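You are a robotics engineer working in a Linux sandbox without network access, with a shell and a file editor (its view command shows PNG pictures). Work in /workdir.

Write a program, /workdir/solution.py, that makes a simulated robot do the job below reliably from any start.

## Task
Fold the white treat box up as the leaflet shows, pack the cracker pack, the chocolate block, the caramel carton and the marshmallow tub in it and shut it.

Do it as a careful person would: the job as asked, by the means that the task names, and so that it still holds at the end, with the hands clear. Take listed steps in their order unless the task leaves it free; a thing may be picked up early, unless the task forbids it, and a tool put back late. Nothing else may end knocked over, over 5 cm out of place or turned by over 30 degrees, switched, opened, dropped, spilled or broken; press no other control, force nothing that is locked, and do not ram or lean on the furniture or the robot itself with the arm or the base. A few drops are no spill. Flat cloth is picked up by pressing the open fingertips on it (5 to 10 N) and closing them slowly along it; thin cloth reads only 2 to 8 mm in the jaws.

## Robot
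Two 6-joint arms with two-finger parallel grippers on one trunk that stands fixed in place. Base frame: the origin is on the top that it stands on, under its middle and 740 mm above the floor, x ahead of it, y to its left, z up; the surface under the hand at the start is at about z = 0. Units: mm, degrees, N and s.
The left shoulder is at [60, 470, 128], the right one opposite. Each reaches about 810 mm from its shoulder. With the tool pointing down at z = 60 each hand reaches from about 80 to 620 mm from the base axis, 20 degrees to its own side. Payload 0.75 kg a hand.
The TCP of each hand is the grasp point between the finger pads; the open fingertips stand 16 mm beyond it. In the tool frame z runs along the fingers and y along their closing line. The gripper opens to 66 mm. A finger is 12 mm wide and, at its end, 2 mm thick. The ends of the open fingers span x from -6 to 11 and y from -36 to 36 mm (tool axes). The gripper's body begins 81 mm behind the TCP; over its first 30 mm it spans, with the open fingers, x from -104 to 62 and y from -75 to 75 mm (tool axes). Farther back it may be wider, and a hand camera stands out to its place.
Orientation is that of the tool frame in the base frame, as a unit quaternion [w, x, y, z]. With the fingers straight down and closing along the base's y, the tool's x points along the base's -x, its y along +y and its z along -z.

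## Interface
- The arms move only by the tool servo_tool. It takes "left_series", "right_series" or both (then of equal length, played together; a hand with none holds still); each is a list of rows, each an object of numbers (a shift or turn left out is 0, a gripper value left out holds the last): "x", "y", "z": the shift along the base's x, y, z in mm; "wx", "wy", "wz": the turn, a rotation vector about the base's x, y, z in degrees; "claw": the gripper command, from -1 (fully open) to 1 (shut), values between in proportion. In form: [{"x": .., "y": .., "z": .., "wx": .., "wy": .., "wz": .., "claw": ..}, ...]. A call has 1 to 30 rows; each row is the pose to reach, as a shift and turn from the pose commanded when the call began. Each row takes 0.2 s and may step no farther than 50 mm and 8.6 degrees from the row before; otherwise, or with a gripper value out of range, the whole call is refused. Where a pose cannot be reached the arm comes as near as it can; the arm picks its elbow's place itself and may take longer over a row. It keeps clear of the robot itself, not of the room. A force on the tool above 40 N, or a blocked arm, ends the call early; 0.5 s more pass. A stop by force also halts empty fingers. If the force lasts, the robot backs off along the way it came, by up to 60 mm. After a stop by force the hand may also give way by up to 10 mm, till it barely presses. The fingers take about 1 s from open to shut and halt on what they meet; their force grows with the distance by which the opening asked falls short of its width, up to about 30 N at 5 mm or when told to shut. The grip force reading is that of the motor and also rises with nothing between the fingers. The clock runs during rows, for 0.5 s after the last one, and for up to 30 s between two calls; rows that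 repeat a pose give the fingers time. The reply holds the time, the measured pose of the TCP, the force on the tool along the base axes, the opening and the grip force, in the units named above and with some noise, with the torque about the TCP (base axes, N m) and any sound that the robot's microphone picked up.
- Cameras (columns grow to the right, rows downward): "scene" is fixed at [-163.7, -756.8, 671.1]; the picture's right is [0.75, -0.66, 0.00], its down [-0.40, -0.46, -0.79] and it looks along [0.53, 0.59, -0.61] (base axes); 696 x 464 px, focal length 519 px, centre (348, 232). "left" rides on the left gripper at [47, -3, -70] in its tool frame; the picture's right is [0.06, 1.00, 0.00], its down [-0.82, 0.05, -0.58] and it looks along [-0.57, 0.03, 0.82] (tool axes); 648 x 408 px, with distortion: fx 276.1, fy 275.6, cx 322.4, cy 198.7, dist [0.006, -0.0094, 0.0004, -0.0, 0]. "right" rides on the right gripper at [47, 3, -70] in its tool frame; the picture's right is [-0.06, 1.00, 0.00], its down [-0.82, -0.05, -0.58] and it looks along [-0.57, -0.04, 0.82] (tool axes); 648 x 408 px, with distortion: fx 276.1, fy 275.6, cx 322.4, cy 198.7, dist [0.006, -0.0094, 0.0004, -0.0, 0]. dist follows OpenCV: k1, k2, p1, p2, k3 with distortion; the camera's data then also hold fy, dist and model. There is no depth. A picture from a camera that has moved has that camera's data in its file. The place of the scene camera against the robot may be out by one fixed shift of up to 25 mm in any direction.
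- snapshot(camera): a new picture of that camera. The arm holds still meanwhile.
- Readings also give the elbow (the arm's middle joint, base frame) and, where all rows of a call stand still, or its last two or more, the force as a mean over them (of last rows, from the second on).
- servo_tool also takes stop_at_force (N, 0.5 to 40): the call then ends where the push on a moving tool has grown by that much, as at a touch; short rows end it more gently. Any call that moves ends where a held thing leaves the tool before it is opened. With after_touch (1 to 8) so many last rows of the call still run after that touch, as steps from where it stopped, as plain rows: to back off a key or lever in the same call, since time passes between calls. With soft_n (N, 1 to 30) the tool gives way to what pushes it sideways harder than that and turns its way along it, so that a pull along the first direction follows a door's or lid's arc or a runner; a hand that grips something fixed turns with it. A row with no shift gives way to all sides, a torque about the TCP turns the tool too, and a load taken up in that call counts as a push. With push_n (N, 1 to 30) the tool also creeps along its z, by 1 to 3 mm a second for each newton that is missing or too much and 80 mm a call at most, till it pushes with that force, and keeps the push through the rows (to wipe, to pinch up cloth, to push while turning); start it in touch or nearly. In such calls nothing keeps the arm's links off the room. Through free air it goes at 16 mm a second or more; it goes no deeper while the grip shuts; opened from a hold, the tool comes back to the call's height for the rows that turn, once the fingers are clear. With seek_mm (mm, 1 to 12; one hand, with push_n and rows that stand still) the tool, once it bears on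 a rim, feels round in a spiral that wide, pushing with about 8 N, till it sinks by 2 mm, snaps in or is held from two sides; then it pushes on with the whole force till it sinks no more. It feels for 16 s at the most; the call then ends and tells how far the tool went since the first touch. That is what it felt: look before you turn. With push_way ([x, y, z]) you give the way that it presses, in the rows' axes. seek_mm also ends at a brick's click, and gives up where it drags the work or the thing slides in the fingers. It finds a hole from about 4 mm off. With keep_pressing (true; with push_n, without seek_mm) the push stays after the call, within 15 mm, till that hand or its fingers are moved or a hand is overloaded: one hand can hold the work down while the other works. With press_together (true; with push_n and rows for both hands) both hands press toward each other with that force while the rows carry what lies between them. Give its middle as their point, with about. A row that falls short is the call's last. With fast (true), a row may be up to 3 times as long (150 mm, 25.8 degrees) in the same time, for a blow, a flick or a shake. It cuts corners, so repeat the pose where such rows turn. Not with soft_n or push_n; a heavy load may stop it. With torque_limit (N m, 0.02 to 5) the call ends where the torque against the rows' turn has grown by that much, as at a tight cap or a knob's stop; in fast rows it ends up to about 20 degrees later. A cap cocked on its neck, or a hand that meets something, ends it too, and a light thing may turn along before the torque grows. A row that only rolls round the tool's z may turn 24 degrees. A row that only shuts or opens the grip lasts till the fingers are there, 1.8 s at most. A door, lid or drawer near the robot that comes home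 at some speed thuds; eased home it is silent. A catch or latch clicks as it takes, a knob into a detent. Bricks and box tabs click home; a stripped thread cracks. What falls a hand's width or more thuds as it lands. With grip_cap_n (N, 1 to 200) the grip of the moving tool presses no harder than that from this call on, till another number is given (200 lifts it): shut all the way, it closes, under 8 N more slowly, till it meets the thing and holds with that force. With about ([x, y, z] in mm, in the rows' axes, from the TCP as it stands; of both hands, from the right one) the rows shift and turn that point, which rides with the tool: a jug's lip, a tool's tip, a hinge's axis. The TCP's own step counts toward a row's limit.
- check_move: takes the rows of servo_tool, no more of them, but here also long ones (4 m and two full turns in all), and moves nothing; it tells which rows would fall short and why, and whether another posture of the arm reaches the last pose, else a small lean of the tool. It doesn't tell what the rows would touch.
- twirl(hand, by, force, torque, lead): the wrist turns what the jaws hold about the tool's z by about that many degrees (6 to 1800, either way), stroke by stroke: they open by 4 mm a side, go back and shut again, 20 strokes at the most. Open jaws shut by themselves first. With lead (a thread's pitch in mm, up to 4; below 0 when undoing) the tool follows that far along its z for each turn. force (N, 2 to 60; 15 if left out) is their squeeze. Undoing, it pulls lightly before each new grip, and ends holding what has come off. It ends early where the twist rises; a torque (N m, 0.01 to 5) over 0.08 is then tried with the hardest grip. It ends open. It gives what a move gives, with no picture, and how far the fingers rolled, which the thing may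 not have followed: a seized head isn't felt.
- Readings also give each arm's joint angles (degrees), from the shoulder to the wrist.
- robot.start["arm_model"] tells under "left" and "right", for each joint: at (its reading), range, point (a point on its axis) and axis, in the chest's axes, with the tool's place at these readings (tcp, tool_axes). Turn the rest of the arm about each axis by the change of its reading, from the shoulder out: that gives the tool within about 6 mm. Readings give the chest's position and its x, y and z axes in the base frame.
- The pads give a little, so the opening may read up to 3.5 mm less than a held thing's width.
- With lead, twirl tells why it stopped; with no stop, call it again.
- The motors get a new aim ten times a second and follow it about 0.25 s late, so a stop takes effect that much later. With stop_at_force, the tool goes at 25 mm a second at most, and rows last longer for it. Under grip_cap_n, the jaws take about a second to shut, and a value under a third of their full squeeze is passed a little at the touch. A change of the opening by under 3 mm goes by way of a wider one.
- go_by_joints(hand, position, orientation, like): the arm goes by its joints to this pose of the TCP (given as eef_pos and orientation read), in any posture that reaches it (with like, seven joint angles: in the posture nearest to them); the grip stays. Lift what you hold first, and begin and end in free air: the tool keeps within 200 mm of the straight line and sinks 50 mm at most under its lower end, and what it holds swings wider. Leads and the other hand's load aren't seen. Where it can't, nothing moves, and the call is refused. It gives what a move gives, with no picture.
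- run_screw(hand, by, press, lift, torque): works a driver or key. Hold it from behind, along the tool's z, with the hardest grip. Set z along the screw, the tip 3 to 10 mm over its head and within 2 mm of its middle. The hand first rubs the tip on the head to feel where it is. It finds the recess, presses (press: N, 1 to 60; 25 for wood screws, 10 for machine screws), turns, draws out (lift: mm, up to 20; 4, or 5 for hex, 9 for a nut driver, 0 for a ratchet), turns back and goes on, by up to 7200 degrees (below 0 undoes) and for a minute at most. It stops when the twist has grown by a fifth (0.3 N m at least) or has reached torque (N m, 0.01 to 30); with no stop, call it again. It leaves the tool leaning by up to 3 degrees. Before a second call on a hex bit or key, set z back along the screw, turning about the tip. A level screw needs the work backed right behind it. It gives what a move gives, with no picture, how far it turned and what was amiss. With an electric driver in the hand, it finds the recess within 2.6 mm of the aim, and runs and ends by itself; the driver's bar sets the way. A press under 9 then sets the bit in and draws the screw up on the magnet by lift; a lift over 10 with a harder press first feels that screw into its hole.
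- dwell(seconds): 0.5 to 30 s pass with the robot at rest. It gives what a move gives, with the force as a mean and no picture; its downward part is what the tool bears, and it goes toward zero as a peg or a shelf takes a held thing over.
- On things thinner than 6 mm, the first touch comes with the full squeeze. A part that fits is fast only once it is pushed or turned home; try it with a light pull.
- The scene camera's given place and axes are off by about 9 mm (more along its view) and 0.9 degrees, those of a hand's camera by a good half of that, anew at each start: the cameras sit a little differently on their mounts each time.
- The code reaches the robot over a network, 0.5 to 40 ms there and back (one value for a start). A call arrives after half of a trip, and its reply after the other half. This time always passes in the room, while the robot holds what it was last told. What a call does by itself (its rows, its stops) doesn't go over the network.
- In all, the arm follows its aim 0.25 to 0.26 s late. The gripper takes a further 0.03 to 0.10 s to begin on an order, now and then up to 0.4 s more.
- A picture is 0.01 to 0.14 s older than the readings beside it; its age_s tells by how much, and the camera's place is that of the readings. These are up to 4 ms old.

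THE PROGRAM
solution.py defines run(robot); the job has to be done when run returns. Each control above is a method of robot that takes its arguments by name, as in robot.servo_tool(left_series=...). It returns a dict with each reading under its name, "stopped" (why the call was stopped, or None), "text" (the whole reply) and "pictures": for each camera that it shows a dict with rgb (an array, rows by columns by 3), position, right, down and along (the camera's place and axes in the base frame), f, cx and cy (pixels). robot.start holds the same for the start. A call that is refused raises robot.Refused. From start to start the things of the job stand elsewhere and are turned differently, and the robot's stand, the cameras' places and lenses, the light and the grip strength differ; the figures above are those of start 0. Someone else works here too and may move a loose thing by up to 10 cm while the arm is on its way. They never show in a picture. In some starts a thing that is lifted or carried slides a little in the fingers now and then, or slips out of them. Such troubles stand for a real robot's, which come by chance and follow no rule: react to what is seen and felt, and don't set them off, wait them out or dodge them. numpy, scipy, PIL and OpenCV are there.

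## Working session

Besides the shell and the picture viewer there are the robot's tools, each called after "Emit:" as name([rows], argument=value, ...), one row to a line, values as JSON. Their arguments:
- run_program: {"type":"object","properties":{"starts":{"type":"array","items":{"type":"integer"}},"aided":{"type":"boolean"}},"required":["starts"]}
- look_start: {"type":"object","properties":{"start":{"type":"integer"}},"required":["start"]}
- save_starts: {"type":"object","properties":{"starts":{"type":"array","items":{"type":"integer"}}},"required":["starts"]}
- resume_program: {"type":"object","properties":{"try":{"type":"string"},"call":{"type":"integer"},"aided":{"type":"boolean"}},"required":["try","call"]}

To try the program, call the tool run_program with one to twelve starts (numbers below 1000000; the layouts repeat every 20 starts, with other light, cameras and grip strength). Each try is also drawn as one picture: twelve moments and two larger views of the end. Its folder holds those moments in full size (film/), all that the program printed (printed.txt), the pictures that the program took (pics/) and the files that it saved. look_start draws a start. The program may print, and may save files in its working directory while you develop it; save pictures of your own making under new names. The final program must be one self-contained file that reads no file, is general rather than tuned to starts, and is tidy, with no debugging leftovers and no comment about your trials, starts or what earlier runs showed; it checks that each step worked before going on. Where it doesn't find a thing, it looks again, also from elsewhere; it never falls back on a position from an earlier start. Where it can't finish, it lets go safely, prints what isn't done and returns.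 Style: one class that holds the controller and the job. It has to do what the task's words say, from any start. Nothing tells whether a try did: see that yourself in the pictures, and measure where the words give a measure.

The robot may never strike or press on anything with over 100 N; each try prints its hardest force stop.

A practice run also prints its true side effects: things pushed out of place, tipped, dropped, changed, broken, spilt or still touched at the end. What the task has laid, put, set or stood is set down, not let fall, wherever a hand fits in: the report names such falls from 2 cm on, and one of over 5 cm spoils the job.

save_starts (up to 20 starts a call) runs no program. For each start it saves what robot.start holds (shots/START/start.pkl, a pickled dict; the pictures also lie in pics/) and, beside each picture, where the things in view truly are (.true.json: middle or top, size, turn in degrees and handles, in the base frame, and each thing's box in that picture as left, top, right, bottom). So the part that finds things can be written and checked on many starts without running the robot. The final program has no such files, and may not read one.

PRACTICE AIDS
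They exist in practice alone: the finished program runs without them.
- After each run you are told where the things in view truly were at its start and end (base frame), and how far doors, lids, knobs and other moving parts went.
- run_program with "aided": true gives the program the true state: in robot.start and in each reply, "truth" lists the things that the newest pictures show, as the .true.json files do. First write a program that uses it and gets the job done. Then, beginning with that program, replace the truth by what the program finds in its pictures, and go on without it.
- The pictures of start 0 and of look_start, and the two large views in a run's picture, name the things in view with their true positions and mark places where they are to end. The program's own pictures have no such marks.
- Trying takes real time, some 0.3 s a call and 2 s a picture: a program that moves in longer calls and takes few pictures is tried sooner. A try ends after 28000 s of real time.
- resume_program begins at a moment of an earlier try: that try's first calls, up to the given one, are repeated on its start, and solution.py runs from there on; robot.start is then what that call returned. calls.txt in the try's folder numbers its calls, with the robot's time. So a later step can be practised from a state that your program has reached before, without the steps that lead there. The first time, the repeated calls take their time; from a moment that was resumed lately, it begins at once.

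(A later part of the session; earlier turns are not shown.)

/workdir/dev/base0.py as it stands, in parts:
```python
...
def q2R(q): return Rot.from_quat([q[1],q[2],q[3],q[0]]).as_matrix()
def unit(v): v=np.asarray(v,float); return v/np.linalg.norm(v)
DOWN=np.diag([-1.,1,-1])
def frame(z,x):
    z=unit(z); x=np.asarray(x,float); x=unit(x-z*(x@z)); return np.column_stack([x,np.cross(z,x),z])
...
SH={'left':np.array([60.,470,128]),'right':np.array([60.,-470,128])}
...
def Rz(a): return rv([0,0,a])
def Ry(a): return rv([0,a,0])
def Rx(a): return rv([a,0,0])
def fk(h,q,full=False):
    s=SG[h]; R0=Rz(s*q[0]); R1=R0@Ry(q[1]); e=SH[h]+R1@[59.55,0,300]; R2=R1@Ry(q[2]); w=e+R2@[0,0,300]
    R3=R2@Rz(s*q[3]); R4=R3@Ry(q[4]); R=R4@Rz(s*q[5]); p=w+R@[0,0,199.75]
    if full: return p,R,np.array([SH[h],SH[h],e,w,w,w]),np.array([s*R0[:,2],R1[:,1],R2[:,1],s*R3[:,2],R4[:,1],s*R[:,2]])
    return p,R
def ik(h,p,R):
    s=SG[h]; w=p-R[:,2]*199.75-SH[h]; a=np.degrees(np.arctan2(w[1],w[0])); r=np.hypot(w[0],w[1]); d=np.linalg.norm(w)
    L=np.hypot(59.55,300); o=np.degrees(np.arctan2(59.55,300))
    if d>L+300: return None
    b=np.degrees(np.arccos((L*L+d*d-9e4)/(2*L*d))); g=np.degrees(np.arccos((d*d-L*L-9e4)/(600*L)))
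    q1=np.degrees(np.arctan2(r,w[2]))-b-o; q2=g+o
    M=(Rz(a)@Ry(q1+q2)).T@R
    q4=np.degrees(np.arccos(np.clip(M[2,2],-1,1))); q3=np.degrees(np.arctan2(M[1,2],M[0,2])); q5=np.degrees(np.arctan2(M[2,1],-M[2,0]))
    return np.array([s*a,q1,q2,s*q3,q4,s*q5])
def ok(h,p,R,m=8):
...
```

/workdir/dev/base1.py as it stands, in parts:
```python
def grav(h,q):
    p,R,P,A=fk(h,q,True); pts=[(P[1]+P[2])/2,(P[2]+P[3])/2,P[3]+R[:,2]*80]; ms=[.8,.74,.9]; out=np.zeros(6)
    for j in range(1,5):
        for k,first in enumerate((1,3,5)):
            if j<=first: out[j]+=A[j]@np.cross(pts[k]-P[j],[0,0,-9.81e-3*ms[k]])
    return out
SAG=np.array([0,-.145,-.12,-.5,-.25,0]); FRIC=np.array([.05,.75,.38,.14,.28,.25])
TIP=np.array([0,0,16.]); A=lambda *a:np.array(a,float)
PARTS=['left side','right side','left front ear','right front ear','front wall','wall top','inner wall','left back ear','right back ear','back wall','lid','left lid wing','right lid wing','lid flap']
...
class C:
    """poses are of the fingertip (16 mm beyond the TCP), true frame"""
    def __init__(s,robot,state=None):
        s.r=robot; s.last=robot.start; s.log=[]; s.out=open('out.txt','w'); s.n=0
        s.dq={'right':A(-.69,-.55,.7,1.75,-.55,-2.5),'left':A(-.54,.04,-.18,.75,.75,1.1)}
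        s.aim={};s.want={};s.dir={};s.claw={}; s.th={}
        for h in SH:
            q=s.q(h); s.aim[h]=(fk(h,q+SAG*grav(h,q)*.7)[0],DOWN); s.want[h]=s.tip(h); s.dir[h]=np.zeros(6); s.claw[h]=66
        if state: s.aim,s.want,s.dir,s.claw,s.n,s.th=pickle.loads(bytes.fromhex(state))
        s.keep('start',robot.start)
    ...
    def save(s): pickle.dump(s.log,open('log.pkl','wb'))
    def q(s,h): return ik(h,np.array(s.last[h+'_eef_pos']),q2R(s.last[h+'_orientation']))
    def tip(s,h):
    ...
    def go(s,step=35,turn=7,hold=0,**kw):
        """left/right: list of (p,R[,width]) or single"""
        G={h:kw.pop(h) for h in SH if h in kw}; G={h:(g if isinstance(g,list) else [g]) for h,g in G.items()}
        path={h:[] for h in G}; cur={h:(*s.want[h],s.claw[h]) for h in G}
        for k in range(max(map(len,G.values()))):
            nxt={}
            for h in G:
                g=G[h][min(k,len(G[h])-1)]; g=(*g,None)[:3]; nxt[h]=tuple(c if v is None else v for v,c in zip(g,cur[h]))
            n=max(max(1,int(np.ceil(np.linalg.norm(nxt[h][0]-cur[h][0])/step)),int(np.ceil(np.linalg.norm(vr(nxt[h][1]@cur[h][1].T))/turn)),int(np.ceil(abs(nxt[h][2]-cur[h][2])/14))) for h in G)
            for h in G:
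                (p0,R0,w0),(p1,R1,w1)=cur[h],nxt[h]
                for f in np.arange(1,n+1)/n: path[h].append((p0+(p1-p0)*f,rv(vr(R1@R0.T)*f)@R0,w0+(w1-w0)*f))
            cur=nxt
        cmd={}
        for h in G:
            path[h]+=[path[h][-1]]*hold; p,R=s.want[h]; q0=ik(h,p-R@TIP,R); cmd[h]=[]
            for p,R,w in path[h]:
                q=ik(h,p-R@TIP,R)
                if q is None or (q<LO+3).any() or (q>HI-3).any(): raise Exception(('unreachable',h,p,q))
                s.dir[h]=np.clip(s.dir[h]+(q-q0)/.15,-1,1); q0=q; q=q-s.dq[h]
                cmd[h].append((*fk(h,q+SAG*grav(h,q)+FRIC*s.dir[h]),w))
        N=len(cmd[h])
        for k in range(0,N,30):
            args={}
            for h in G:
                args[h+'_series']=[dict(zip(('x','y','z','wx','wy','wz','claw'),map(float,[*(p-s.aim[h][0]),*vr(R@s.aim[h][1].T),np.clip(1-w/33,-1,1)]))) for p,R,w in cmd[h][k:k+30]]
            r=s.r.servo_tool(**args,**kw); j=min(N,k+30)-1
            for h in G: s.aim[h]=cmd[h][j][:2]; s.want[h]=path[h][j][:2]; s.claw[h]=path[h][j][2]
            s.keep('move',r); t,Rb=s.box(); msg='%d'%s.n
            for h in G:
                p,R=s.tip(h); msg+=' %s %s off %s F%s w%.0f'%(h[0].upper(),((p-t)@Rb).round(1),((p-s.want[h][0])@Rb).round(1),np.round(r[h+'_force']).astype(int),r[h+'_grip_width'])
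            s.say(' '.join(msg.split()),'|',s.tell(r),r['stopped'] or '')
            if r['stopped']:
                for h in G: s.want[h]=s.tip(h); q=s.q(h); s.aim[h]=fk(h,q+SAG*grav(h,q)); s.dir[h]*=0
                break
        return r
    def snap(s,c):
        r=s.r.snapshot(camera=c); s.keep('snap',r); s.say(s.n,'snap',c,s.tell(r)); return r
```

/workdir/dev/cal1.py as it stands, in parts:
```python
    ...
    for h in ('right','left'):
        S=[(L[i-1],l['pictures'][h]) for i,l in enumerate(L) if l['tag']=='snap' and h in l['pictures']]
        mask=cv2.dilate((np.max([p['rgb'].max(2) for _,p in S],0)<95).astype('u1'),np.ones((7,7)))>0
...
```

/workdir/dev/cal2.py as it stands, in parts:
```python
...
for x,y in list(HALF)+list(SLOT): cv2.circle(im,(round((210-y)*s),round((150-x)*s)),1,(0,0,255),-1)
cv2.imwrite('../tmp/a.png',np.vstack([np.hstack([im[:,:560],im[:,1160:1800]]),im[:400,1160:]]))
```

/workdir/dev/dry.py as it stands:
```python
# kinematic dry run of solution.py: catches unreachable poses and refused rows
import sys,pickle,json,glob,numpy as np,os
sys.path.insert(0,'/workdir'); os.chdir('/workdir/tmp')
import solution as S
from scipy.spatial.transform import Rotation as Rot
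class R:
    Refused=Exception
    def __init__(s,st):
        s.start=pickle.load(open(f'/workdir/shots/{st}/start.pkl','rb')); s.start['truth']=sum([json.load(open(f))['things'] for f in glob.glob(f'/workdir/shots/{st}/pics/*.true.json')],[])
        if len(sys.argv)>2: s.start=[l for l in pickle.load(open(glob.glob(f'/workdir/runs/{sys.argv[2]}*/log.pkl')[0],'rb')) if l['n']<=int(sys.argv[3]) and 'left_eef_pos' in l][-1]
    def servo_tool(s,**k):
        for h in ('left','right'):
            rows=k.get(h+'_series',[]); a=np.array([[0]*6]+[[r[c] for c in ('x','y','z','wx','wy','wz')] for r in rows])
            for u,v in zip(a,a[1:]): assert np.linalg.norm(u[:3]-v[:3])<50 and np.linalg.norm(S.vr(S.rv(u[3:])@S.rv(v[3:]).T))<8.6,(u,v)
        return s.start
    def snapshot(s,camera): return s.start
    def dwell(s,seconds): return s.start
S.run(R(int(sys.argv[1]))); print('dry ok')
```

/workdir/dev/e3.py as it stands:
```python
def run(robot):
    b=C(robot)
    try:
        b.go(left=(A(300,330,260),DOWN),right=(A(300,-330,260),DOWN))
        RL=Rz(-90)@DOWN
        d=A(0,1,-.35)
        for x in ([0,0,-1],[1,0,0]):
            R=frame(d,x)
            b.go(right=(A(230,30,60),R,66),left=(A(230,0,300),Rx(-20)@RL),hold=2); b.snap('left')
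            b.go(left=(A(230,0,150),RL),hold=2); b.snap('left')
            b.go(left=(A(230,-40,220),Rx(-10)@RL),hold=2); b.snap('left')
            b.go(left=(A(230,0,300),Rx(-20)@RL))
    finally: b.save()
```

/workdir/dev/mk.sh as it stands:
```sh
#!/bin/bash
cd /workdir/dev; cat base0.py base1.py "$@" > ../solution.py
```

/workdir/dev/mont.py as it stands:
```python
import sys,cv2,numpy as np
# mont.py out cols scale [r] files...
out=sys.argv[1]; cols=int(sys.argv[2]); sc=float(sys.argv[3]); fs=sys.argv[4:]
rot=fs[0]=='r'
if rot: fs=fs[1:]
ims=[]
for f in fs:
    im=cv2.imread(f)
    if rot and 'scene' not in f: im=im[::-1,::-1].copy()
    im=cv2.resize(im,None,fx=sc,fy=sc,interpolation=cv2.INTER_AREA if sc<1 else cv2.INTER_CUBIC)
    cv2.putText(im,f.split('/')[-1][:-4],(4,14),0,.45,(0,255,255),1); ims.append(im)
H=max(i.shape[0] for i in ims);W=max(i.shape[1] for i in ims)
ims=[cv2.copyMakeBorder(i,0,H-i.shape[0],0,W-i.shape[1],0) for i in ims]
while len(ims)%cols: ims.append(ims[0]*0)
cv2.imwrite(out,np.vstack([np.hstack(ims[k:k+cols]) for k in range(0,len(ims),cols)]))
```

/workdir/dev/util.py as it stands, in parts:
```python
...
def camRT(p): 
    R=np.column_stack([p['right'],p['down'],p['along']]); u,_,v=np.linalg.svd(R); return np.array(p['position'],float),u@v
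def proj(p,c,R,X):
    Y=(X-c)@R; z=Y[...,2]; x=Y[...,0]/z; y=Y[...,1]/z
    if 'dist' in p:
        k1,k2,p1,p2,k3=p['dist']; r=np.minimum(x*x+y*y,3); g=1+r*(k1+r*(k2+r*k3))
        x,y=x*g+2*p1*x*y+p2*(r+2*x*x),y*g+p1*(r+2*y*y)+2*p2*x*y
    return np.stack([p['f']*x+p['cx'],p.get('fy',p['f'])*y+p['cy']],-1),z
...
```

```bash
cd /workdir/dev; sed -i 's/d=A(0,1,-.35)/d=A(0.2,1,-.35)/; s/\[1,0,0\]):/[-1,0,0]):/' e3.py; python3 - <<'E'
from util import *
for h,p in (('right',(230,-60,10)),('right',(230,-200,10)),('left',(230,0,10)),('left',(230,100,10))):
  p=np.array(p,float); a=unit((p-SH[h])*[1,1,0])
  for t in (0,30,45,60,75):
    R=frame(a*np.sin(np.radians(t))+[0,0,-np.cos(np.radians(t))],-a); print(h,p,t,ik(h,p,R))
E
```

```text
right [230. -60.  10.] 0 [67.48 26.98 94.93  0.   58.09  0.  ]
right [230. -60.  10.] 30 [ 67.48  15.57 121.04  -0.    13.39   0.  ]
right [230. -60.  10.] 45 [  67.48   15.39  131.11 -180.     11.51  180.  ]
right [230. -60.  10.] 60 [  67.48   20.32  138.   -180.     38.32  180.  ]
right [230. -60.  10.] 75 [  67.48   30.1   140.51 -180.     65.61  180.  ]
right [ 230. -200.   10.] 0 [ 57.8    8.18 125.37   0.    46.44   0.  ]
right [ 230. -200.   10.] 30 [ 57.8   -2.04 147.44   0.     4.6   -0.  ]
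right [ 230. -200.   10.] 45 [  57.8     0.32  156.81 -180.     22.13  180.  ]
right [ 230. -200.   10.] 60 [  57.8    12.11  163.13 -180.     55.23 -180.  ]
right [ 230. -200.   10.] 75 [  57.8    32.38  164.05 -180.     91.43  180.  ]
left [230.   0.  10.] 0 [70.11 36.56 77.81 -0.   65.64 -0.  ]
left [230.   0.  10.] 30 [ 70.11  23.34 107.67   0.    18.99   0.  ]
left [230.   0.  10.] 45 [  70.11   22.19  118.49 -180.      5.67  180.  ]
left [230.   0.  10.] 60 [  70.11   25.51  125.83 -180.     31.34 -180.  ]
left [230.   0.  10.] 75 [  70.11   33.08  128.82 -180.     56.9   180.  ]
left [230. 100.  10.] 0 [ 65.32  21.28 104.68  -0.    54.04   0.  ]
left [230. 100.  10.] 30 [ 65.32  10.56 129.2   -0.    10.24   0.  ]
left [230. 100.  10.] 45 [  65.32   11.04  138.95 -180.     14.99  180.  ]
left [230. 100.  10.] 60 [  65.32   17.32  145.62 -180.     42.94 -180.  ]
left [230. 100.  10.] 75 [  65.32   29.08  147.79 -180.     71.87 -180.  ]
```

```bash
cd /workdir/dev; python3 - <<'E'
s=open('base0.py').read()
s=s.replace("def ik(h,p,R):","def ik(h,p,R,like=None):").replace("    return np.array([s*a,q1,q2,s*q3,q4,s*q5])","""    q=np.array([s*a,q1,q2,s*q3,q4,s*q5])
    if like is not None:
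        u=q.copy(); u[4]*=-1; u[[3,5]]=u[[3,5]]%360-180
        if abs(u-like).sum()<abs(q-like).sum(): return u
    return q""")
open('base0.py','w').write(s)
s=open('base1.py').read()
s=s.replace("q2R(s.last[h+'_orientation']))","q2R(s.last[h+'_orientation']),np.delete(s.last[h+'_joint angles'],2))").replace("q0=ik(h,p-R@TIP,R)","q0=ik(h,p-R@TIP,R,s.q(h))").replace("q=ik(h,p-R@TIP,R)","q=ik(h,p-R@TIP,R,q0)")
open('base1.py','w').write(s)
E
cat > e3.py <<'E'
def run(robot):
    b=C(robot)
    try:
        b.go(left=(A(300,330,260),DOWN),right=(A(300,-330,260),DOWN))
        RL=Rz(-90)@DOWN
        R0=Rz(60)@DOWN
        b.go(right=(A(230,-90,150),R0))
        for roll in (0,90):
            R=Ry(70)@DOWN@Rz(-roll)
            b.go(right=(A(150,-70,60),R,66),left=(A(230,-20,300),Rx(-20)@RL),hold=2); b.snap('left')
            b.go(left=(A(200,-70,150),RL),hold=2); b.snap('left')
            b.go(left=(A(260,-50,240),Rx(-15)@RL),hold=2); b.snap('left')
            b.go(left=(A(230,-20,300),Rx(-20)@RL))
    finally: b.save()
E
./mk.sh e3.py; python3 dry.py 10 2>&1 | tail -3
```

```text
    if q is None or (q<LO+3).any() or (q>HI-3).any(): raise Exception(('unreachable',h,p,q))
                                                      ^^^^^^^^^^^^^^^^^^^^^^^^^^^^^^^^^^^^^^
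Exception: ('unreachable', 'left', array([200., -70., 150.]), None)
```

```bash
cd /workdir/dev; sed -i 's/A(200,-70,150),RL/A(200,-60,150),Rx(-15)@RL/' e3.py; ./mk.sh e3.py; python3 dry.py 10 2>&1 | tail -3
```

```text
dry ok
```

Emit:
run_program(starts=[10], aided=true)

```text
start 10: the program ran to its end; ended at 22 s after 16 calls; force stops 0; side effects: none; picture: runs/005_start10/film.png
truly, at the start (base frame, mm): white treat box middle [231.0, -58.0, 2.0], turned 179.0 degrees; cracker pack middle [262.0, 212.0, 15.0], turned -36.0 degrees; white treat box inside top [231.0, -59.0, 3.0], turned 179.0 degrees; chocolate block middle [365.0, 211.0, 10.0], turned -32.0 degrees; caramel carton middle [356.0, 350.0, 15.0], turned -102.0 degrees; marshmallow tub middle [55.0, 145.0, 18.0], turned 95.0 degrees; white treat box lid flap middle [228.0, -405.0, 2.0], turned to 0.0 degrees (shut 90.0, open 0.0); white treat box left lid wing middle [335.0, -298.0, 2.0], turned to 0.0 degrees (shut 90.0, open 0.0); coconut collar middle [350.0, 440.0, 15.0], turned -90.0 degrees; top shoot middle [460.0, 477.0, 29.0], turned -90.0 degrees; large trunk ring middle [375.0, 545.0, 8.0], turned -90.0 degrees; white treat box lid middle [229.0, -294.0, 2.0], turned to 0.0 degrees (shut 90.0, open 0.0); small coconut middle [460.0, 529.0, 21.0], turned -90.0 degrees; medium trunk ring middle [290.0, 545.0, 8.0], turned -90.0 degrees; palm crown middle [230.0, 440.0, 13.0], turned -90.0 degrees; small coconut middle [460.0, 581.0, 21.0], turned -90.0 degrees
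truly, at the end (base frame, mm): white treat box middle [233.0, -36.0, 2.0], turned -179.0 degrees; cracker pack middle [262.0, 212.0, 15.0], turned -36.0 degrees; white treat box inside top [233.0, -38.0, 3.0], turned -179.0 degrees; chocolate block middle [365.0, 211.0, 10.0], turned -32.0 degrees; caramel carton middle [356.0, 350.0, 15.0], turned -102.0 degrees; marshmallow tub middle [55.0, 145.0, 18.0], turned 95.0 degrees; white treat box right side middle [118.0, -39.0, 2.0], turned to -0.0 degrees (shut 90.0, open 0.0); white treat box right back ear middle [121.0, -159.0, 2.0], turned to 0.0 degrees (shut 90.0, open 0.0); white treat box back wall middle [236.0, -157.0, 2.0], turned to 0.0 degrees (shut 90.0, open 0.0); white treat box right front ear middle [115.0, 83.0, 2.0], turned to 0.0 degrees (shut 90.0, open 0.0); white treat box front wall middle [230.0, 85.0, 2.0], turned to 0.1 degrees (shut 90.0, open 0.0); white treat box left side middle [349.0, -33.0, 2.0], turned to 0.1 degrees (shut 90.0, open 0.0); white treat box wall top middle [230.0, 112.0, 2.0], turned to -0.0 degrees (shut 90.0, open 0.0); white treat box left back ear middle [352.0, -153.0, 2.0], turned to 0.2 degrees (shut 90.0, open 0.0); white treat box right lid wing middle [133.0, -278.0, 2.0], turned to -0.0 degrees (shut 90.0, open 0.0); white treat box lid middle [239.0, -272.0, 2.0], turned to -0.0 degrees (shut 90.0, open 0.0)
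truly, parts that move: white treat box lid flap turns from 90 (shut) to 0 (open) degrees: 0 at the start, 0 to 0 on the way, 0 at the end; white treat box left lid wing turns from 90 (shut) to 0 (open) degrees: 0 at the start, 0 to 0 on the way, 0 at the end; white treat box lid turns from 90 (shut) to 0 (open) degrees: 0 at the start, 0 to 0 on the way, -0 at the end; white treat box left back ear turns from 90 (shut) to 0 (open) degrees: 0 at the start, 0 to 0.2 on the way, 0.2 at the end; white treat box back wall turns from 90 (shut) to 0 (open) degrees: -0 at the start, -0 to -0 on the way, 0 at the end; white treat box right lid wing turns from 90 (shut) to 0 (open) degrees: 0 at the start, 0 to 0 on the way, -0 at the end; white treat box right side turns from 90 (shut) to 0 (open) degrees: 0 at the start, 0 to 0 on the way, -0 at the end; white treat box left side turns from 90 (shut) to 0 (open) degrees: 0 at the start, 0 to 0.1 on the way, 0.1 at the end
```

```bash
cd /workdir/dev; cat > prof.py <<'E'
from util import *
import sys
L=pickle.load(open(sorted(glob.glob('../runs/*/log.pkl'))[-1],'rb'))
dq={'right':np.array([-.69,-.55,.7,1.75,-.55,-2.5]),'left':np.array([-.54,.04,-.18,.75,.75,1.1])}
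out=[];k=0
for i,l in enumerate(L):
    if l['tag']!='snap': continue
    m=L[i-1]; p=l['pictures']['left']; q={h:np.delete(m[h+'_joint angles'],2) for h in dq}
    p0,R0=fk('left',q['left']); p1,R1=fk('left',q['left']+dq['left']); c0,C0=camRT(p); T=R1@R0.T; c=p1+T@(c0-p0)+R1@[.2,.8,-4.3]; C=T@C0
    pr,Rr=fk('right',q['right']+dq['right']); s=2
    U,Z=np.meshgrid(np.arange(-115,95,1/s),np.arange(-200,15,1/s),indexing='ij')
    X=np.stack([U*0,U,Z+16] if k<3 else [U,U*0+36*np.sign((c-pr)@Rr[:,1]),Z+16],-1)@Rr.T+pr
    uv,_=proj(p,c,C,X); im=cv2.remap(p['rgb'],uv[...,0].astype('f4'),uv[...,1].astype('f4'),cv2.INTER_CUBIC); im=(255*(im/255)**.55).astype('u1')
    for u in range(-100,95,20):
        cv2.putText(im,str(u),(0,(u+115)*s+3),0,.3,(255,0,0))
        for z in range(-200,15,20): cv2.circle(im,((z+200)*s,(u+115)*s),1,(255,0,0),-1)
    out.append(im); k+=1; print(((c-pr)@Rr-[0,0,16]).round())
cv2.imwrite('../tmp/a.png',np.vstack([np.hstack(out[:3]),np.hstack(out[3:])])[...,::-1])
E
python3 prof.py
```

```text
[ 260.  126. -178.]
[136.  81. -98.]
[ 200.   91. -187.]
[-126.  266. -179.]
[ -80.  142. -107.]
[ -90.  207. -188.]
```

View /workdir/tmp/a.png

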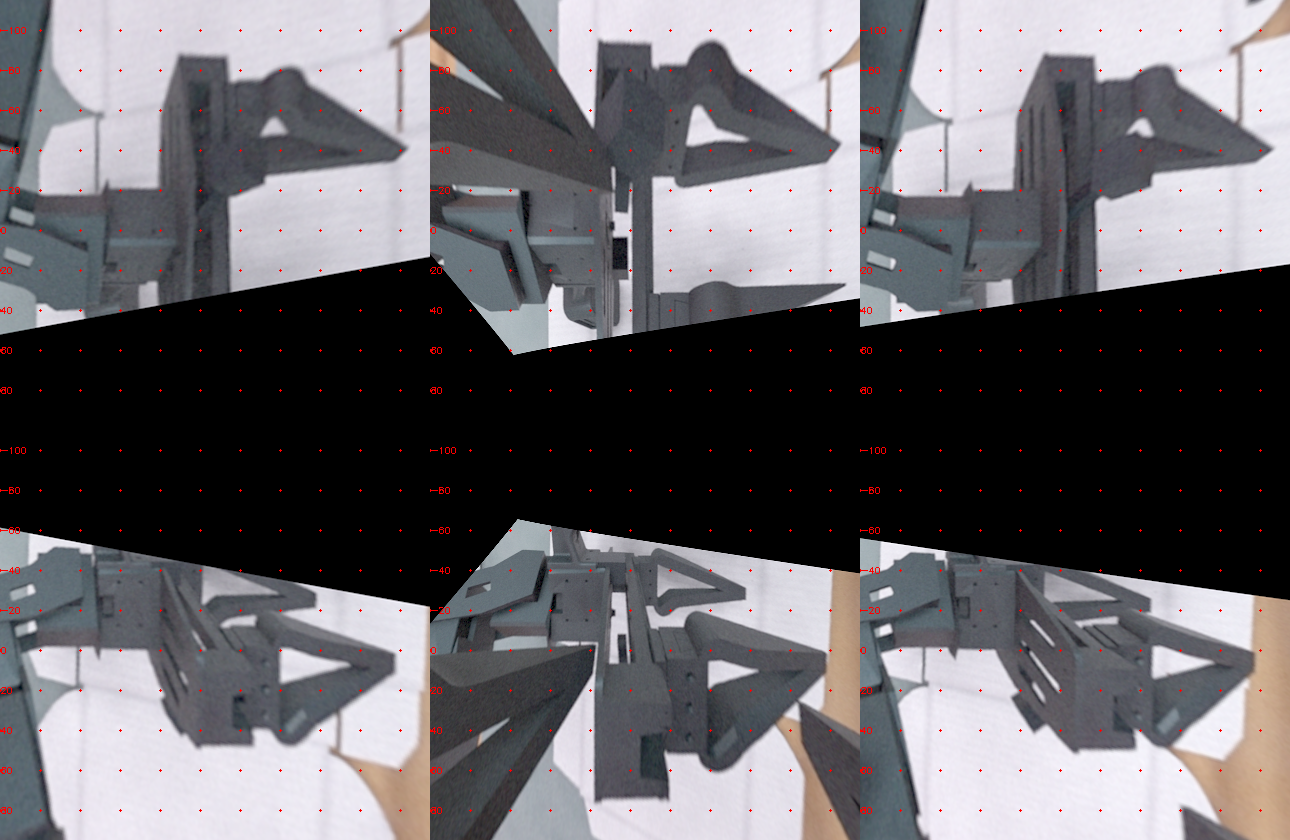

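```bash
cd /workdir/dev; cat > e4.py <<'E'
def run(robot):
    b=C(robot)
    try:
        t,Rb=A(231.2,-57.7,0),Rz(-.6)
        W=lambda x,y,z,R=None,w=None:(t+Rb@A(x,y,z),None if R is None else Rb@R,w)
        RL=Rx(-25)@Rz(-90)@DOWN; RR=Rx(15)@Rz(90)@DOWN
        b.go(left=W(0,160,150,RL,66),right=W(0,-100,200,RR,66)); b.snap('right'); b.snap('left')
        b.go(left=W(0,70,20,RL,0),right=W(-150,-60,20,Ry(-30)@RR,0))
        b.go(left=W(0,70,-12),right=W(-150,-60,-3),step=5)
        b.go(right=W(-139,-60,-1),step=3)
        b.go(right=W(-133,-60,0),step=3); b.snap('right')
        b.go(right=W(-131,-60,10),step=3)
        b.go(right=W(-125,-60,20),step=3)
        b.go(right=W(-110,-60,30),step=5); b.snap('right')
        b.go(right=W(-140,-60,30),step=10)
        b.go(right=W(-105,-60,35),step=10)
        b.go(right=W(-140,-60,30),step=10)
        b.go(right=W(-93,-60,35),step=10)
        b.go(right=W(-140,-60,30),step=10)
        b.go(right=W(-75,-60,35),step=10)
        b.go(right=W(-140,-60,30),step=10)
        b.go(right=[W(-75,-60,35),W(-62,-60,25)],step=10)
        b.go(right=[W(-75,-60,35),W(-140,-60,30)],step=10)
        b.go(right=[W(-75,-60,35),W(-62,-60,25),W(-58,-60,12)],step=10); b.snap('right')
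        b.go(right=[W(-75,-60,35),W(-140,-60,30)],step=10)
        for i in range(3): b.go(right=W(-140,-60,30),hold=25)
        b.snap('right')
    finally: b.save()
E
./mk.sh e4.py; python3 dry.py 10 2>&1 | tail -3; cat > last.sh <<'E'
#!/bin/bash
# last.sh npics cols scale
cd /workdir; d=$(ls -d runs/* | tail -1); cat $d/out.txt | sed -E 's/ [A-Z]+=-?0\b//g'; n=${1:-4}
[ $n -gt 0 ] && python3 dev/mont.py tmp/a.png ${2:-2} ${3:-.8} r $(ls $d/pics/*.png | tail -$n)
exit 0
E
chmod +x last.sh
```

```text
dry ok
```

Emit:
run_program(starts=[10], aided=true)

```text
start 10: the program ran to its end; ended at 52 s after 28 calls; force stops 0; side effects: treat box is still touched; picture: runs/006_start10/film.png
truly, at the start (base frame, mm): white treat box middle [231.0, -58.0, 2.0], turned 179.0 degrees; cracker pack middle [262.0, 212.0, 15.0], turned -36.0 degrees; white treat box inside top [231.0, -59.0, 3.0], turned 179.0 degrees; chocolate block middle [365.0, 211.0, 10.0], turned -32.0 degrees; caramel carton middle [356.0, 350.0, 15.0], turned -102.0 degrees; marshmallow tub middle [55.0, 145.0, 18.0], turned 95.0 degrees; white treat box lid flap middle [228.0, -405.0, 2.0], turned to 0.0 degrees (shut 90.0, open 0.0); white treat box left lid wing middle [335.0, -298.0, 2.0], turned to 0.0 degrees (shut 90.0, open 0.0); coconut collar middle [350.0, 440.0, 15.0], turned -90.0 degrees; top shoot middle [460.0, 477.0, 29.0], turned -90.0 degrees; large trunk ring middle [375.0, 545.0, 8.0], turned -90.0 degrees; white treat box lid middle [229.0, -294.0, 2.0], turned to 0.0 degrees (shut 90.0, open 0.0); small coconut middle [460.0, 529.0, 21.0], turned -90.0 degrees; medium trunk ring middle [290.0, 545.0, 8.0], turned -90.0 degrees; palm crown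 middle [230.0, 440.0, 13.0], turned -90.0 degrees; small coconut middle [460.0, 581.0, 21.0], turned -90.0 degrees
truly, at the end (base frame, mm): white treat box middle [235.0, -67.0, 2.0], turned 180.0 degrees; cracker pack middle [262.0, 212.0, 15.0], turned -36.0 degrees; white treat box inside top [235.0, -69.0, 3.0], turned 180.0 degrees; chocolate block middle [365.0, 211.0, 10.0], turned -32.0 degrees; caramel carton middle [356.0, 350.0, 15.0], turned -102.0 degrees; marshmallow tub middle [55.0, 145.0, 18.0], turned 95.0 degrees; white treat box front wall middle [236.0, 54.0, 2.0], turned to 0.1 degrees (shut 90.0, open 0.0); white treat box wall top middle [236.0, 81.0, 2.0], turned to -0.0 degrees (shut 90.0, open 0.0); white treat box right side middle [119.0, -66.0, 2.0], turned to 0.0 degrees (shut 90.0, open 0.0); white treat box right back ear middle [119.0, -187.0, 2.0], turned to 0.0 degrees (shut 90.0, open 0.0); white treat box inner wall middle [236.0, 108.0, 2.0], turned to -0.0 degrees (shut 90.0, open 0.0); white treat box left front ear middle [351.0, 55.0, 2.0], turned to 0.0 degrees (shut 90.0, open 0.0); white treat box right front ear middle [120.0, 56.0, 2.0], turned to 0.0 degrees (shut 90.0, open 0.0); white treat box left side middle [351.0, -68.0, 2.0], turned to 0.1 degrees (shut 90.0, open 0.0); white treat box back wall middle [234.0, -188.0, 2.0], turned to 0.0 degrees (shut 90.0, open 0.0); white treat box right lid wing middle [128.0, -306.0, 2.0], turned to 0.0 degrees (shut 90.0, open 0.0)
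truly, parts that move: white treat box lid flap turns from 90 (shut) to 0 (open) degrees: 0 at the start, 0 to 0 on the way, 0 at the end; white treat box left lid wing turns from 90 (shut) to 0 (open) degrees: 0 at the start, 0 to 0 on the way, 0 at the end; white treat box lid turns from 90 (shut) to 0 (open) degrees: 0 at the start, 0 to 0 on the way, 0 at the end; white treat box inner wall turns from 90 (shut) to 0 (open) degrees: 0 at the start, 0 to 0 on the way, -0 at the end; white treat box wall top turns from 90 (shut) to 0 (open) degrees: -0 at the start, -0 to -0 on the way, -0 at the end; white treat box front wall turns from 90 (shut) to 0 (open) degrees: -0 at the start, -0 to 0.1 on the way, 0.1 at the end; white treat box left front ear turns from 90 (shut) to 0 (open) degrees: -0 at the start, -0 to -0 on the way, 0 at the end; white treat box right front ear turns from 90 (shut) to 0 (open) degrees: -0 at the start, -0 to -0 on the way, 0 at the end
```

```bash
/workdir/dev/last.sh 4 2 .7
```

```text
1 L [ -1. 162.3 148.7] off [-0. 2. -1.3] F[-4 7 -1] w66 R [ 1.6 -99.3 198.7] off [ 0.7 0.3 -1.3] F[-5 -7 -3] w66 | box [231, -58, 2] 179 t0 
2 snap right box [231, -58, 2] 179 t0
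3 snap left box [231, -58, 2] 179 t0
4 L [ 0.2 71.3 19.2] off [ 0.5 1. -0.8] F[-3 8 3] w0 R [-147.7 -64. 19.4] off [ 1.7 -3.3 -0.6] F[ 3 -8 0] w0 | box [231, -58, 2] 179 t0 
5 L [ 0.3 70.6 7.1] off [ 3.8 -6.6 19.1] F[-2 6 24] w0 R [-151.5 -54.9 1.6] off [ 1. -1.1 4.6] F[ -1 -10 23] w0 | box [234, -65, 2] 179 t0 
6 R [-144.5 -52.9 1.8] off [-3. 0.8 2.8] F[-4 7 -2] w0 | box [234, -65, 2] 179 t0 
7 R [-142.2 -50.3 1.9] off [-5.8 1. 1.9] F[-6 9 -1] w0 | box [234, -65, 1] 180 t0 
8 snap right box [234, -66, 1] 180 t0
9 R [-134.9 -50.9 11.8] off [ 0.5 -0.6 1.8] F[ 1 0 -9] w0 | box [235, -66, 2] 180 t0 
10 R [-129.3 -51. 21.4] off [ 0.1 -0.6 1.4] F[ 0 0 -8] w0 | box [235, -66, 2] 180 t0 
11 R [-113.8 -51.3 31.4] off [ 0.6 -0.7 1.4] F[-2 2 -5] w0 | box [235, -66, 2] 180 t0 
12 snap right box [235, -66, 2] 180 t0
13 R [-143.3 -51.6 30.2] off [ 1.1 -1.4 0.2] F[ 3 -9 0] w0 | box [235, -66, 2] 180 t0 
14 R [-110.8 -51. 36.8] off [-1.4 -0.4 1.8] F[-2 10 -4] w0 | box [235, -66, 2] 180 t0 
15 R [-143.4 -51.3 29.5] off [ 1. -1.1 -0.5] F[ 2 -8 0] w0 | box [235, -66, 2] 180 t0 
16 R [-97.4 -51.3 37.3] off [ 0. -0.5 2.3] F[-2 11 -3] w0 | box [235, -66, 2] 180 t0 
17 R [-142.9 -50.9 28.5] off [ 1.5 -0.7 -1.5] F[ 3 -8 1] w0 | box [235, -66, 2] 180 t0 
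18 R [-79. -50.8 36. ] off [0.4 0.2 1. ] F[-1 9 -4] w0 | box [235, -66, 2] 180 t0 
19 R [-144.5 -51.3 30.1] off [-0.1 -1. 0.1] F[ 2 -8 1] w0 | box [235, -66, 2] 180 t0 
20 R [-66.7 -51.5 25.7] off [-0.3 -0.5 0.7] F[-1 2 5] w0 | box [235, -66, 2] 180 t0 
21 R [-142.9 -50.5 29.6] off [ 1.5 -0.3 -0.4] F[ 3 -8 0] w0 | box [235, -66, 2] 180 t0 
22 R [-62.7 -49.9 11.3] off [-0.3 0.2 -0.7] F[-1 2 5] w0 | box [235, -67, 2] 180 t0 
23 snap right box [235, -67, 2] 180 t0
24 R [-143. -50.3 29.3] off [ 1.5 -1.1 -0.7] F[ 3 -8 0] w0 | box [235, -67, 2] 180 t0 
25 R [-143.2 -49.4 29.6] off [ 1.2 -0.1 -0.4] F[ 1 -5 1] w0 | box [235, -67, 2] 180 t0 
26 R [-143.4 -48.9 29.7] off [ 1. 0.4 -0.3] F[ 3 -3 1] w0 | box [235, -67, 2] 180 t0 
27 R [-143.5 -48.5 30.1] off [0.9 0.7 0.1] F[ 1 -4 1] w0 | box [235, -67, 2] 180 t0 
28 snap right box [235, -67, 2] 180 t0
```

View /workdir/tmp/a.png

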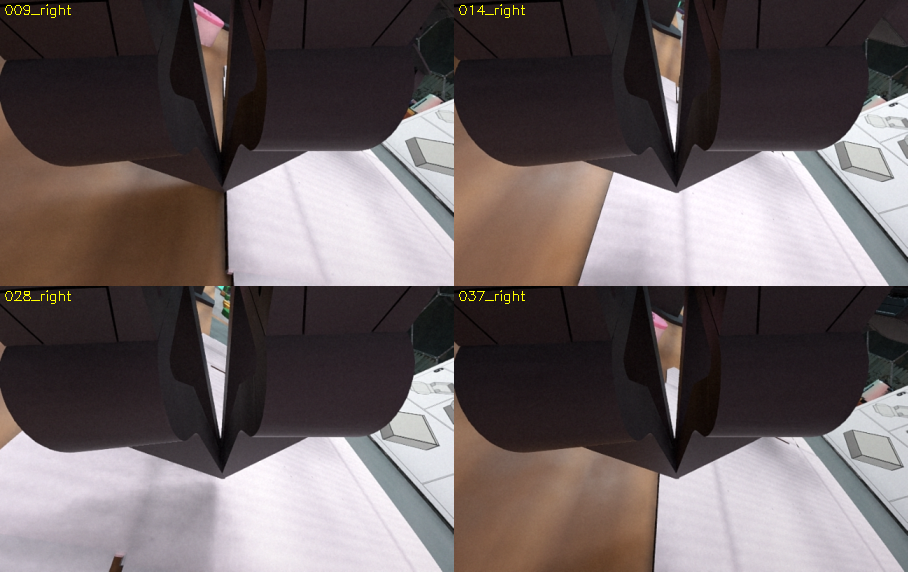

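```bash
cd /workdir/dev; cat > stiff.py <<'E'
from util import *
exec(open('base1.py').read())
import sys
E=[];T=[];G=[]
for f in sys.argv[1:]:
  for l in pickle.load(open(glob.glob(f'../runs/{f}*/log.pkl')[0],'rb')):
    if l['tag']!='move': continue
    aim=pickle.loads(l['state'])[0]
    for h in SH:
        like=np.delete(l[h+'_joint angles'],2); q=ik(h,np.array(l[h+'_eef_pos']),q2R(l[h+'_orientation']),like)
        if abs(q[4])<25: continue
        p,R,P,Ax=fk(h,q,True); J=np.c_[np.cross(Ax,p-P)/1000,Ax]
        E.append(ik(h,*aim[h],like)-q); T.append(-J@np.r_[l[h+'_force'],l[h+'_torque']]); G.append(grav(h,q))
        if f=='006' and l['n'] in (5,6,7,9,13,14,27): print(l['n'],h[0],E[-1]-SAG*G[-1],T[-1],l[h+'_torque'])
E,T,G=map(np.array,(E,T,G))
for j in range(6):
    X=np.c_[np.ones(len(E)),G[:,j],T[:,j]]; w=np.linalg.lstsq(X,E[:,j],rcond=1e-3)[0]; print(j,w,np.std(X@w-E[:,j]).round(2),np.std(E[:,j]).round(2))
E
python3 stiff.py 004 005 006
```

```text
5 l [ 0.11  2.66  0.87  0.08 -0.28 -0.49] [-0.04 10.61  4.97 -0.36  0.15  0.05] [0.48, 0.2, -0.15]
5 r [-0.28  1.52  0.    0.52 -0.99 -0.35] [-0.26  6.54  1.09  0.23 -2.28 -0.03] [-0.23, 0.19, -0.12]
6 l [ 0.11  2.65  0.89  0.1  -0.28 -0.51] [ 0.62 10.65  4.24 -0.24 -0.21  0.01] [0.54, 0.26, -0.13]
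6 r [-0.54 -0.26  0.31 -0.06 -0.33 -0.48] [-1.35 -0.04  2.33  0.1   1.23 -0.13] [-0.18, -0.12, -0.31]
7 l [ 0.12  2.66  0.81 -0.13 -0.08 -0.44] [-0.1  10.12  4.14 -0.34 -0.2   0.02] [0.48, 0.21, -0.12]
7 r [-0.92 -0.34  0.26 -0.1  -0.13 -0.67] [-1.98  0.41  3.34  0.21  1.7  -0.14] [-0.18, -0.09, -0.31]
9 l [ 0.12  2.63  0.85 -0.11  0.02 -0.45] [ 0.24 10.09  4.29 -0.3  -0.03  0.01] [0.43, 0.2, -0.11]
9 r [-0.2  -0.45 -0.58  0.57  0.02 -0.41] [ 0.11 -2.78 -1.89 -0.47  0.58  0.06] [0.2, 0.14, 0.24]
13 l [ 0.1   2.59  0.89 -0.1   0.02 -0.47] [ 0.15 10.26  4.7  -0.36  0.17  0.02] [0.37, 0.2, -0.12]
13 r [ 0.03  0.82 -0.55  0.34  0.01  0.12] [ 1.04 -0.44 -3.12 -0.43 -1.32  0.11] [0.19, 0.11, 0.29]
14 l [ 0.1   2.59  0.89 -0.1   0.02 -0.47] [ 0.3  10.07  4.28 -0.27  0.03  0.04] [0.37, 0.15, -0.11]
14 r [-0.41 -0.33  0.09  0.23 -0.33 -0.97] [-0.89 -0.73  2.48  0.3   1.48 -0.09] [-0.16, -0.11, -0.25]
27 l [ 0.02  2.56  0.96  0.    0.24 -0.61] [ 0.43  9.77  4.89 -0.34  0.56 -0.  ] [0.18, 0.09, -0.04]
27 r [ 0.22  0.6  -0.15  0.07  0.16  0.26] [ 0.27  0.02 -1.13 -0.17 -0.53  0.07] [0.04, 0.06, 0.13]
0 [-0.06  0.    0.26] 0.16 0.21
1 [-0.41 -0.01  0.2 ] 0.46 0.97
2 [ 0.17 -0.19  0.18] 0.33 0.58
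3 [ 0.15 -0.37  0.17] 0.21 0.23
4 [ 0.01 -0.   -0.03] 0.3 0.3
5 [-0.29  0.    1.66] 0.3 0.31
```

```bash
cd /workdir/dev; python3 - <<'E'
s=open('base1.py').read()
s=s.replace("TIP=np.array","COMP=np.array([.43,.24,.22,.6,.3,2])\nTIP=np.array")
s=s.replace("s.claw={}; s.th={}","s.claw={}; s.th={}; s.F={h:np.zeros(3) for h in SH}")
s=s.replace("s.claw,s.n,s.th","s.claw,s.n,s.th,s.F")
s=s.replace("cur={h:(*s.want[h],s.claw[h]) for h in G}","cur={h:(*s.want[h],s.claw[h],s.F[h]) for h in G}").replace("g=(*g,None)[:3]","g=(*g,None,None)[:4]")
s=s.replace("(p0,R0,w0),(p1,R1,w1)=","(p0,R0,w0,f0),(p1,R1,w1,f1)=").replace("w0+(w1-w0)*f))","w0+(w1-w0)*f,f0+(f1-f0)*f))").replace("/14))) for h","/14)),int(np.ceil(np.linalg.norm(nxt[h][3]-cur[h][3])/6))) for h")
s=s.replace("for p,R,w in path[h]:","for i,(p,R,w,F) in enumerate(path[h]):").replace("path[h]+=[path[h][-1]]*hold;","path[h]+=[path[h][-1]]*(hold+1);")
s=s.replace("cmd[h].append((*fk(h,q+SAG*grav(h,q)+FRIC*s.dir[h]),w))","""if i==len(path[h])-1: s.dir[h]=s.dir[h]*0
                _,_,P,Ax=fk(h,q,True); tau=np.cross(Ax,p-P)@F/1000
                cmd[h].append((*fk(h,q+SAG*grav(h,q)+FRIC*s.dir[h]+COMP*tau),w))""")
s=s.replace("s.claw[h]=path[h][j][2]","s.claw[h]=path[h][j][2]; s.F[h]=path[h][j][3]")
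s+='''
def nums(l): return l
'''
open('base1.py','w').write(s)
E
cat > e4.py <<'E'
def run(robot):
    b=C(robot)
    try:
        t,Rb=A(231.2,-57.7,0),Rz(-.6)
        W=lambda x,y,z,R=None,w=None,F=None:(t+Rb@A(x,y,z),None if R is None else Rb@R,w,None if F is None else Rb@A(*F))
        RR=Rz(90)@DOWN
        b.go(left=W(0,300,150,Rx(-25)@Rz(-90)@DOWN,66),right=W(-115,0,120,RR,66)); b.snap('right')
        b.go(right=W(-115,0,15,RR,66))
        P=A(-82,0,3)
        def at(a,w,F=10):
            R=Ry(a); return W(*(P+R@A(-w/2,0,0)),R@RR,None,(0,0,-F))
        b.go(right=at(-3,66,0),step=4); b.go(right=at(-3,66,12))
        b.go(right=at(-3,58,12)[:2]+(50,),hold=3,grip_cap_n=4); b.snap('right')
        for a in (5,15,30): b.go(right=at(a,58),turn=3)
        b.snap('right')
        b.go(right=at(30,45)[:2]+(40,),step=2); b.snap('right')
        b.go(right=at(30,30)[:2]+(28,),step=2)
        b.go(right=at(30,15)[:2]+(14,),step=2); b.snap('right')
        b.go(right=at(0,66)[:2]+(66,),step=5)
        b.snap('right')
    finally: b.save()
E
./mk.sh e4.py; python3 dry.py 10 2>&1 | tail -3
```

```text
dry ok
```

Emit:
run_program(starts=[10], aided=true)

```text
start 10: the program ran to its end; ended at 22 s after 18 calls; force stops 0; side effects: treat box is still touched; picture: runs/007_start10/film.png
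truly, at the start (base frame, mm): white treat box middle [231.0, -58.0, 2.0], turned 179.0 degrees; cracker pack middle [262.0, 212.0, 15.0], turned -36.0 degrees; white treat box inside top [231.0, -59.0, 3.0], turned 179.0 degrees; chocolate block middle [365.0, 211.0, 10.0], turned -32.0 degrees; caramel carton middle [356.0, 350.0, 15.0], turned -102.0 degrees; marshmallow tub middle [55.0, 145.0, 18.0], turned 95.0 degrees; white treat box lid flap middle [228.0, -405.0, 2.0], turned to 0.0 degrees (shut 90.0, open 0.0); white treat box left lid wing middle [335.0, -298.0, 2.0], turned to 0.0 degrees (shut 90.0, open 0.0); coconut collar middle [350.0, 440.0, 15.0], turned -90.0 degrees; top shoot middle [460.0, 477.0, 29.0], turned -90.0 degrees; large trunk ring middle [375.0, 545.0, 8.0], turned -90.0 degrees; white treat box lid middle [229.0, -294.0, 2.0], turned to 0.0 degrees (shut 90.0, open 0.0); small coconut middle [460.0, 529.0, 21.0], turned -90.0 degrees; medium trunk ring middle [290.0, 545.0, 8.0], turned -90.0 degrees; palm crown middle [230.0, 440.0, 13.0], turned -90.0 degrees; small coconut middle [460.0, 581.0, 21.0], turned -90.0 degrees
truly, at the end (base frame, mm): white treat box middle [232.0, -57.0, 2.0], turned 180.0 degrees; cracker pack middle [262.0, 212.0, 15.0], turned -36.0 degrees; white treat box inside top [232.0, -59.0, 3.0], turned 180.0 degrees; chocolate block middle [365.0, 211.0, 10.0], turned -32.0 degrees; caramel carton middle [356.0, 350.0, 15.0], turned -102.0 degrees; marshmallow tub middle [55.0, 145.0, 18.0], turned 95.0 degrees; white treat box right side middle [117.0, -57.0, 2.0], turned to 0.1 degrees (shut 90.0, open 0.0); white treat box right front ear middle [118.0, 66.0, 2.0], turned to 0.2 degrees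 (shut 90.0, open 0.0); white treat box back wall middle [232.0, -178.0, 2.0], turned to 0.0 degrees (shut 90.0, open 0.0); white treat box front wall middle [233.0, 63.0, 2.0], turned to 0.0 degrees (shut 90.0, open 0.0); white treat box wall top middle [233.0, 91.0, 2.0], turned to -0.0 degrees (shut 90.0, open 0.0); white treat box inner wall middle [233.0, 118.0, 2.0], turned to -0.0 degrees (shut 90.0, open 0.0); white treat box left side middle [348.0, -58.0, 2.0], turned to 0.0 degrees (shut 90.0, open 0.0); palm crown middle [230.0, 440.0, 13.0], turned -90.0 degrees; white treat box left back ear middle [347.0, -178.0, 2.0], turned to 0.1 degrees (shut 90.0, open 0.0); white treat box lid middle [231.0, -294.0, 2.0], turned to -0.0 degrees (shut 90.0, open 0.0)
truly, parts that move: white treat box lid flap turns from 90 (shut) to 0 (open) degrees: 0 at the start, 0 to 0 on the way, 0 at the end; white treat box left lid wing turns from 90 (shut) to 0 (open) degrees: 0 at the start, 0 to 0 on the way, 0 at the end; white treat box lid turns from 90 (shut) to 0 (open) degrees: 0 at the start, 0 to 0 on the way, -0 at the end; white treat box right side turns from 90 (shut) to 0 (open) degrees: 0 at the start, 0 to 0.1 on the way, 0.1 at the end; white treat box right back ear turns from 90 (shut) to 0 (open) degrees: 0 at the start, 0 to 0.2 on the way, 0.2 at the end; white treat box right front ear turns from 90 (shut) to 0 (open) degrees: -0 at the start, -0 to 0.2 on the way, 0.2 at the end; white treat box inner wall turns from 90 (shut) to 0 (open) degrees: 0 at the start, 0 to 0 on the way, -0 at the end; white treat box back wall turns from 90 (shut) to 0 (open) degrees: -0 at the start, -0 to -0 on the way, 0 at the end
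```

```bash
/workdir/dev/last.sh 5 3 .6
```

```text
1 L [ -1.9 301.9 151.5] off [-0. 1.6 1.5] F[-1 2 2] w66 R [-113.9 -2.1 122.6] off [ 0.9 -1.6 2.6] F[ -2 -11 -3] w66 | box [231, -58, 2] 179 t0 
2 snap right box [231, -58, 2] 179 t0
3 R [-113.6 0.4 19.7] off [1.2 0.9 4.7] F[0 1 2] w66 | box [231, -58, 2] 179 t0 
4 R [-1.143e+02 1.000e-01 3.100e+00] off [0.4 0.6 1.9] F[ 0 -3 -1] w66 | box [231, -58, 2] 179 t0 
5 R [-114.2 -0.7 0.8] off [ 0.5 -0.2 -0.4] F[-1 -3 12] w66 | box [231, -58, 2] 179 t0 
6 R [-113.5 0.2 0.6] off [-3.7 -0.3 -0.9] F[-1 0 10] w58 | box [230, -57, 2] 180 t0 
7 snap right box [230, -57, 2] 180 t0
8 R [-110.4 0.3 4.3] off [-0.7 -1.2 -1.2] F[-2 -1 6] w51 | box [230, -58, 2] 180 t0 
9 R [-109.4 0.3 8.8] off [-0.6 -1.1 -1.7] F[0 2 7] w50 | box [230, -58, 2] 180 t0 
10 R [-106.6 0. 15.8] off [-0.7 -1.4 -1.7] F[-4 -7 4] w50 | box [230, -58, 2] 180 t0 
11 snap right box [230, -58, 2] 180 t0
12 R [-100.7 0.4 12.5] off [-2.4 -1.9 -1.7] F[2 5 8] w38 | box [228, -59, 2] 180 t0 
13 snap right box [228, -59, 2] 180 t0
14 R [-96.6 0.5 9.7] off [-4.8 -1.8 -0.8] F[-3 -2 10] w27 | box [228, -59, 2] 180 t0 
15 R [-90.9 0.1 6.8] off [-6.7 -2.2 0. ] F[-1 -1 -1] w14 | box [227, -59, 2] -180 t0 
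16 snap right box [227, -59, 2] -180 t0
17 R [-117.4 -0.3 2.2] off [-1.6 -0.8 -0.8] F[-2 -2 7] w66 | box [232, -57, 2] 180 t0 
18 snap right box [232, -57, 2] 180 t0
```

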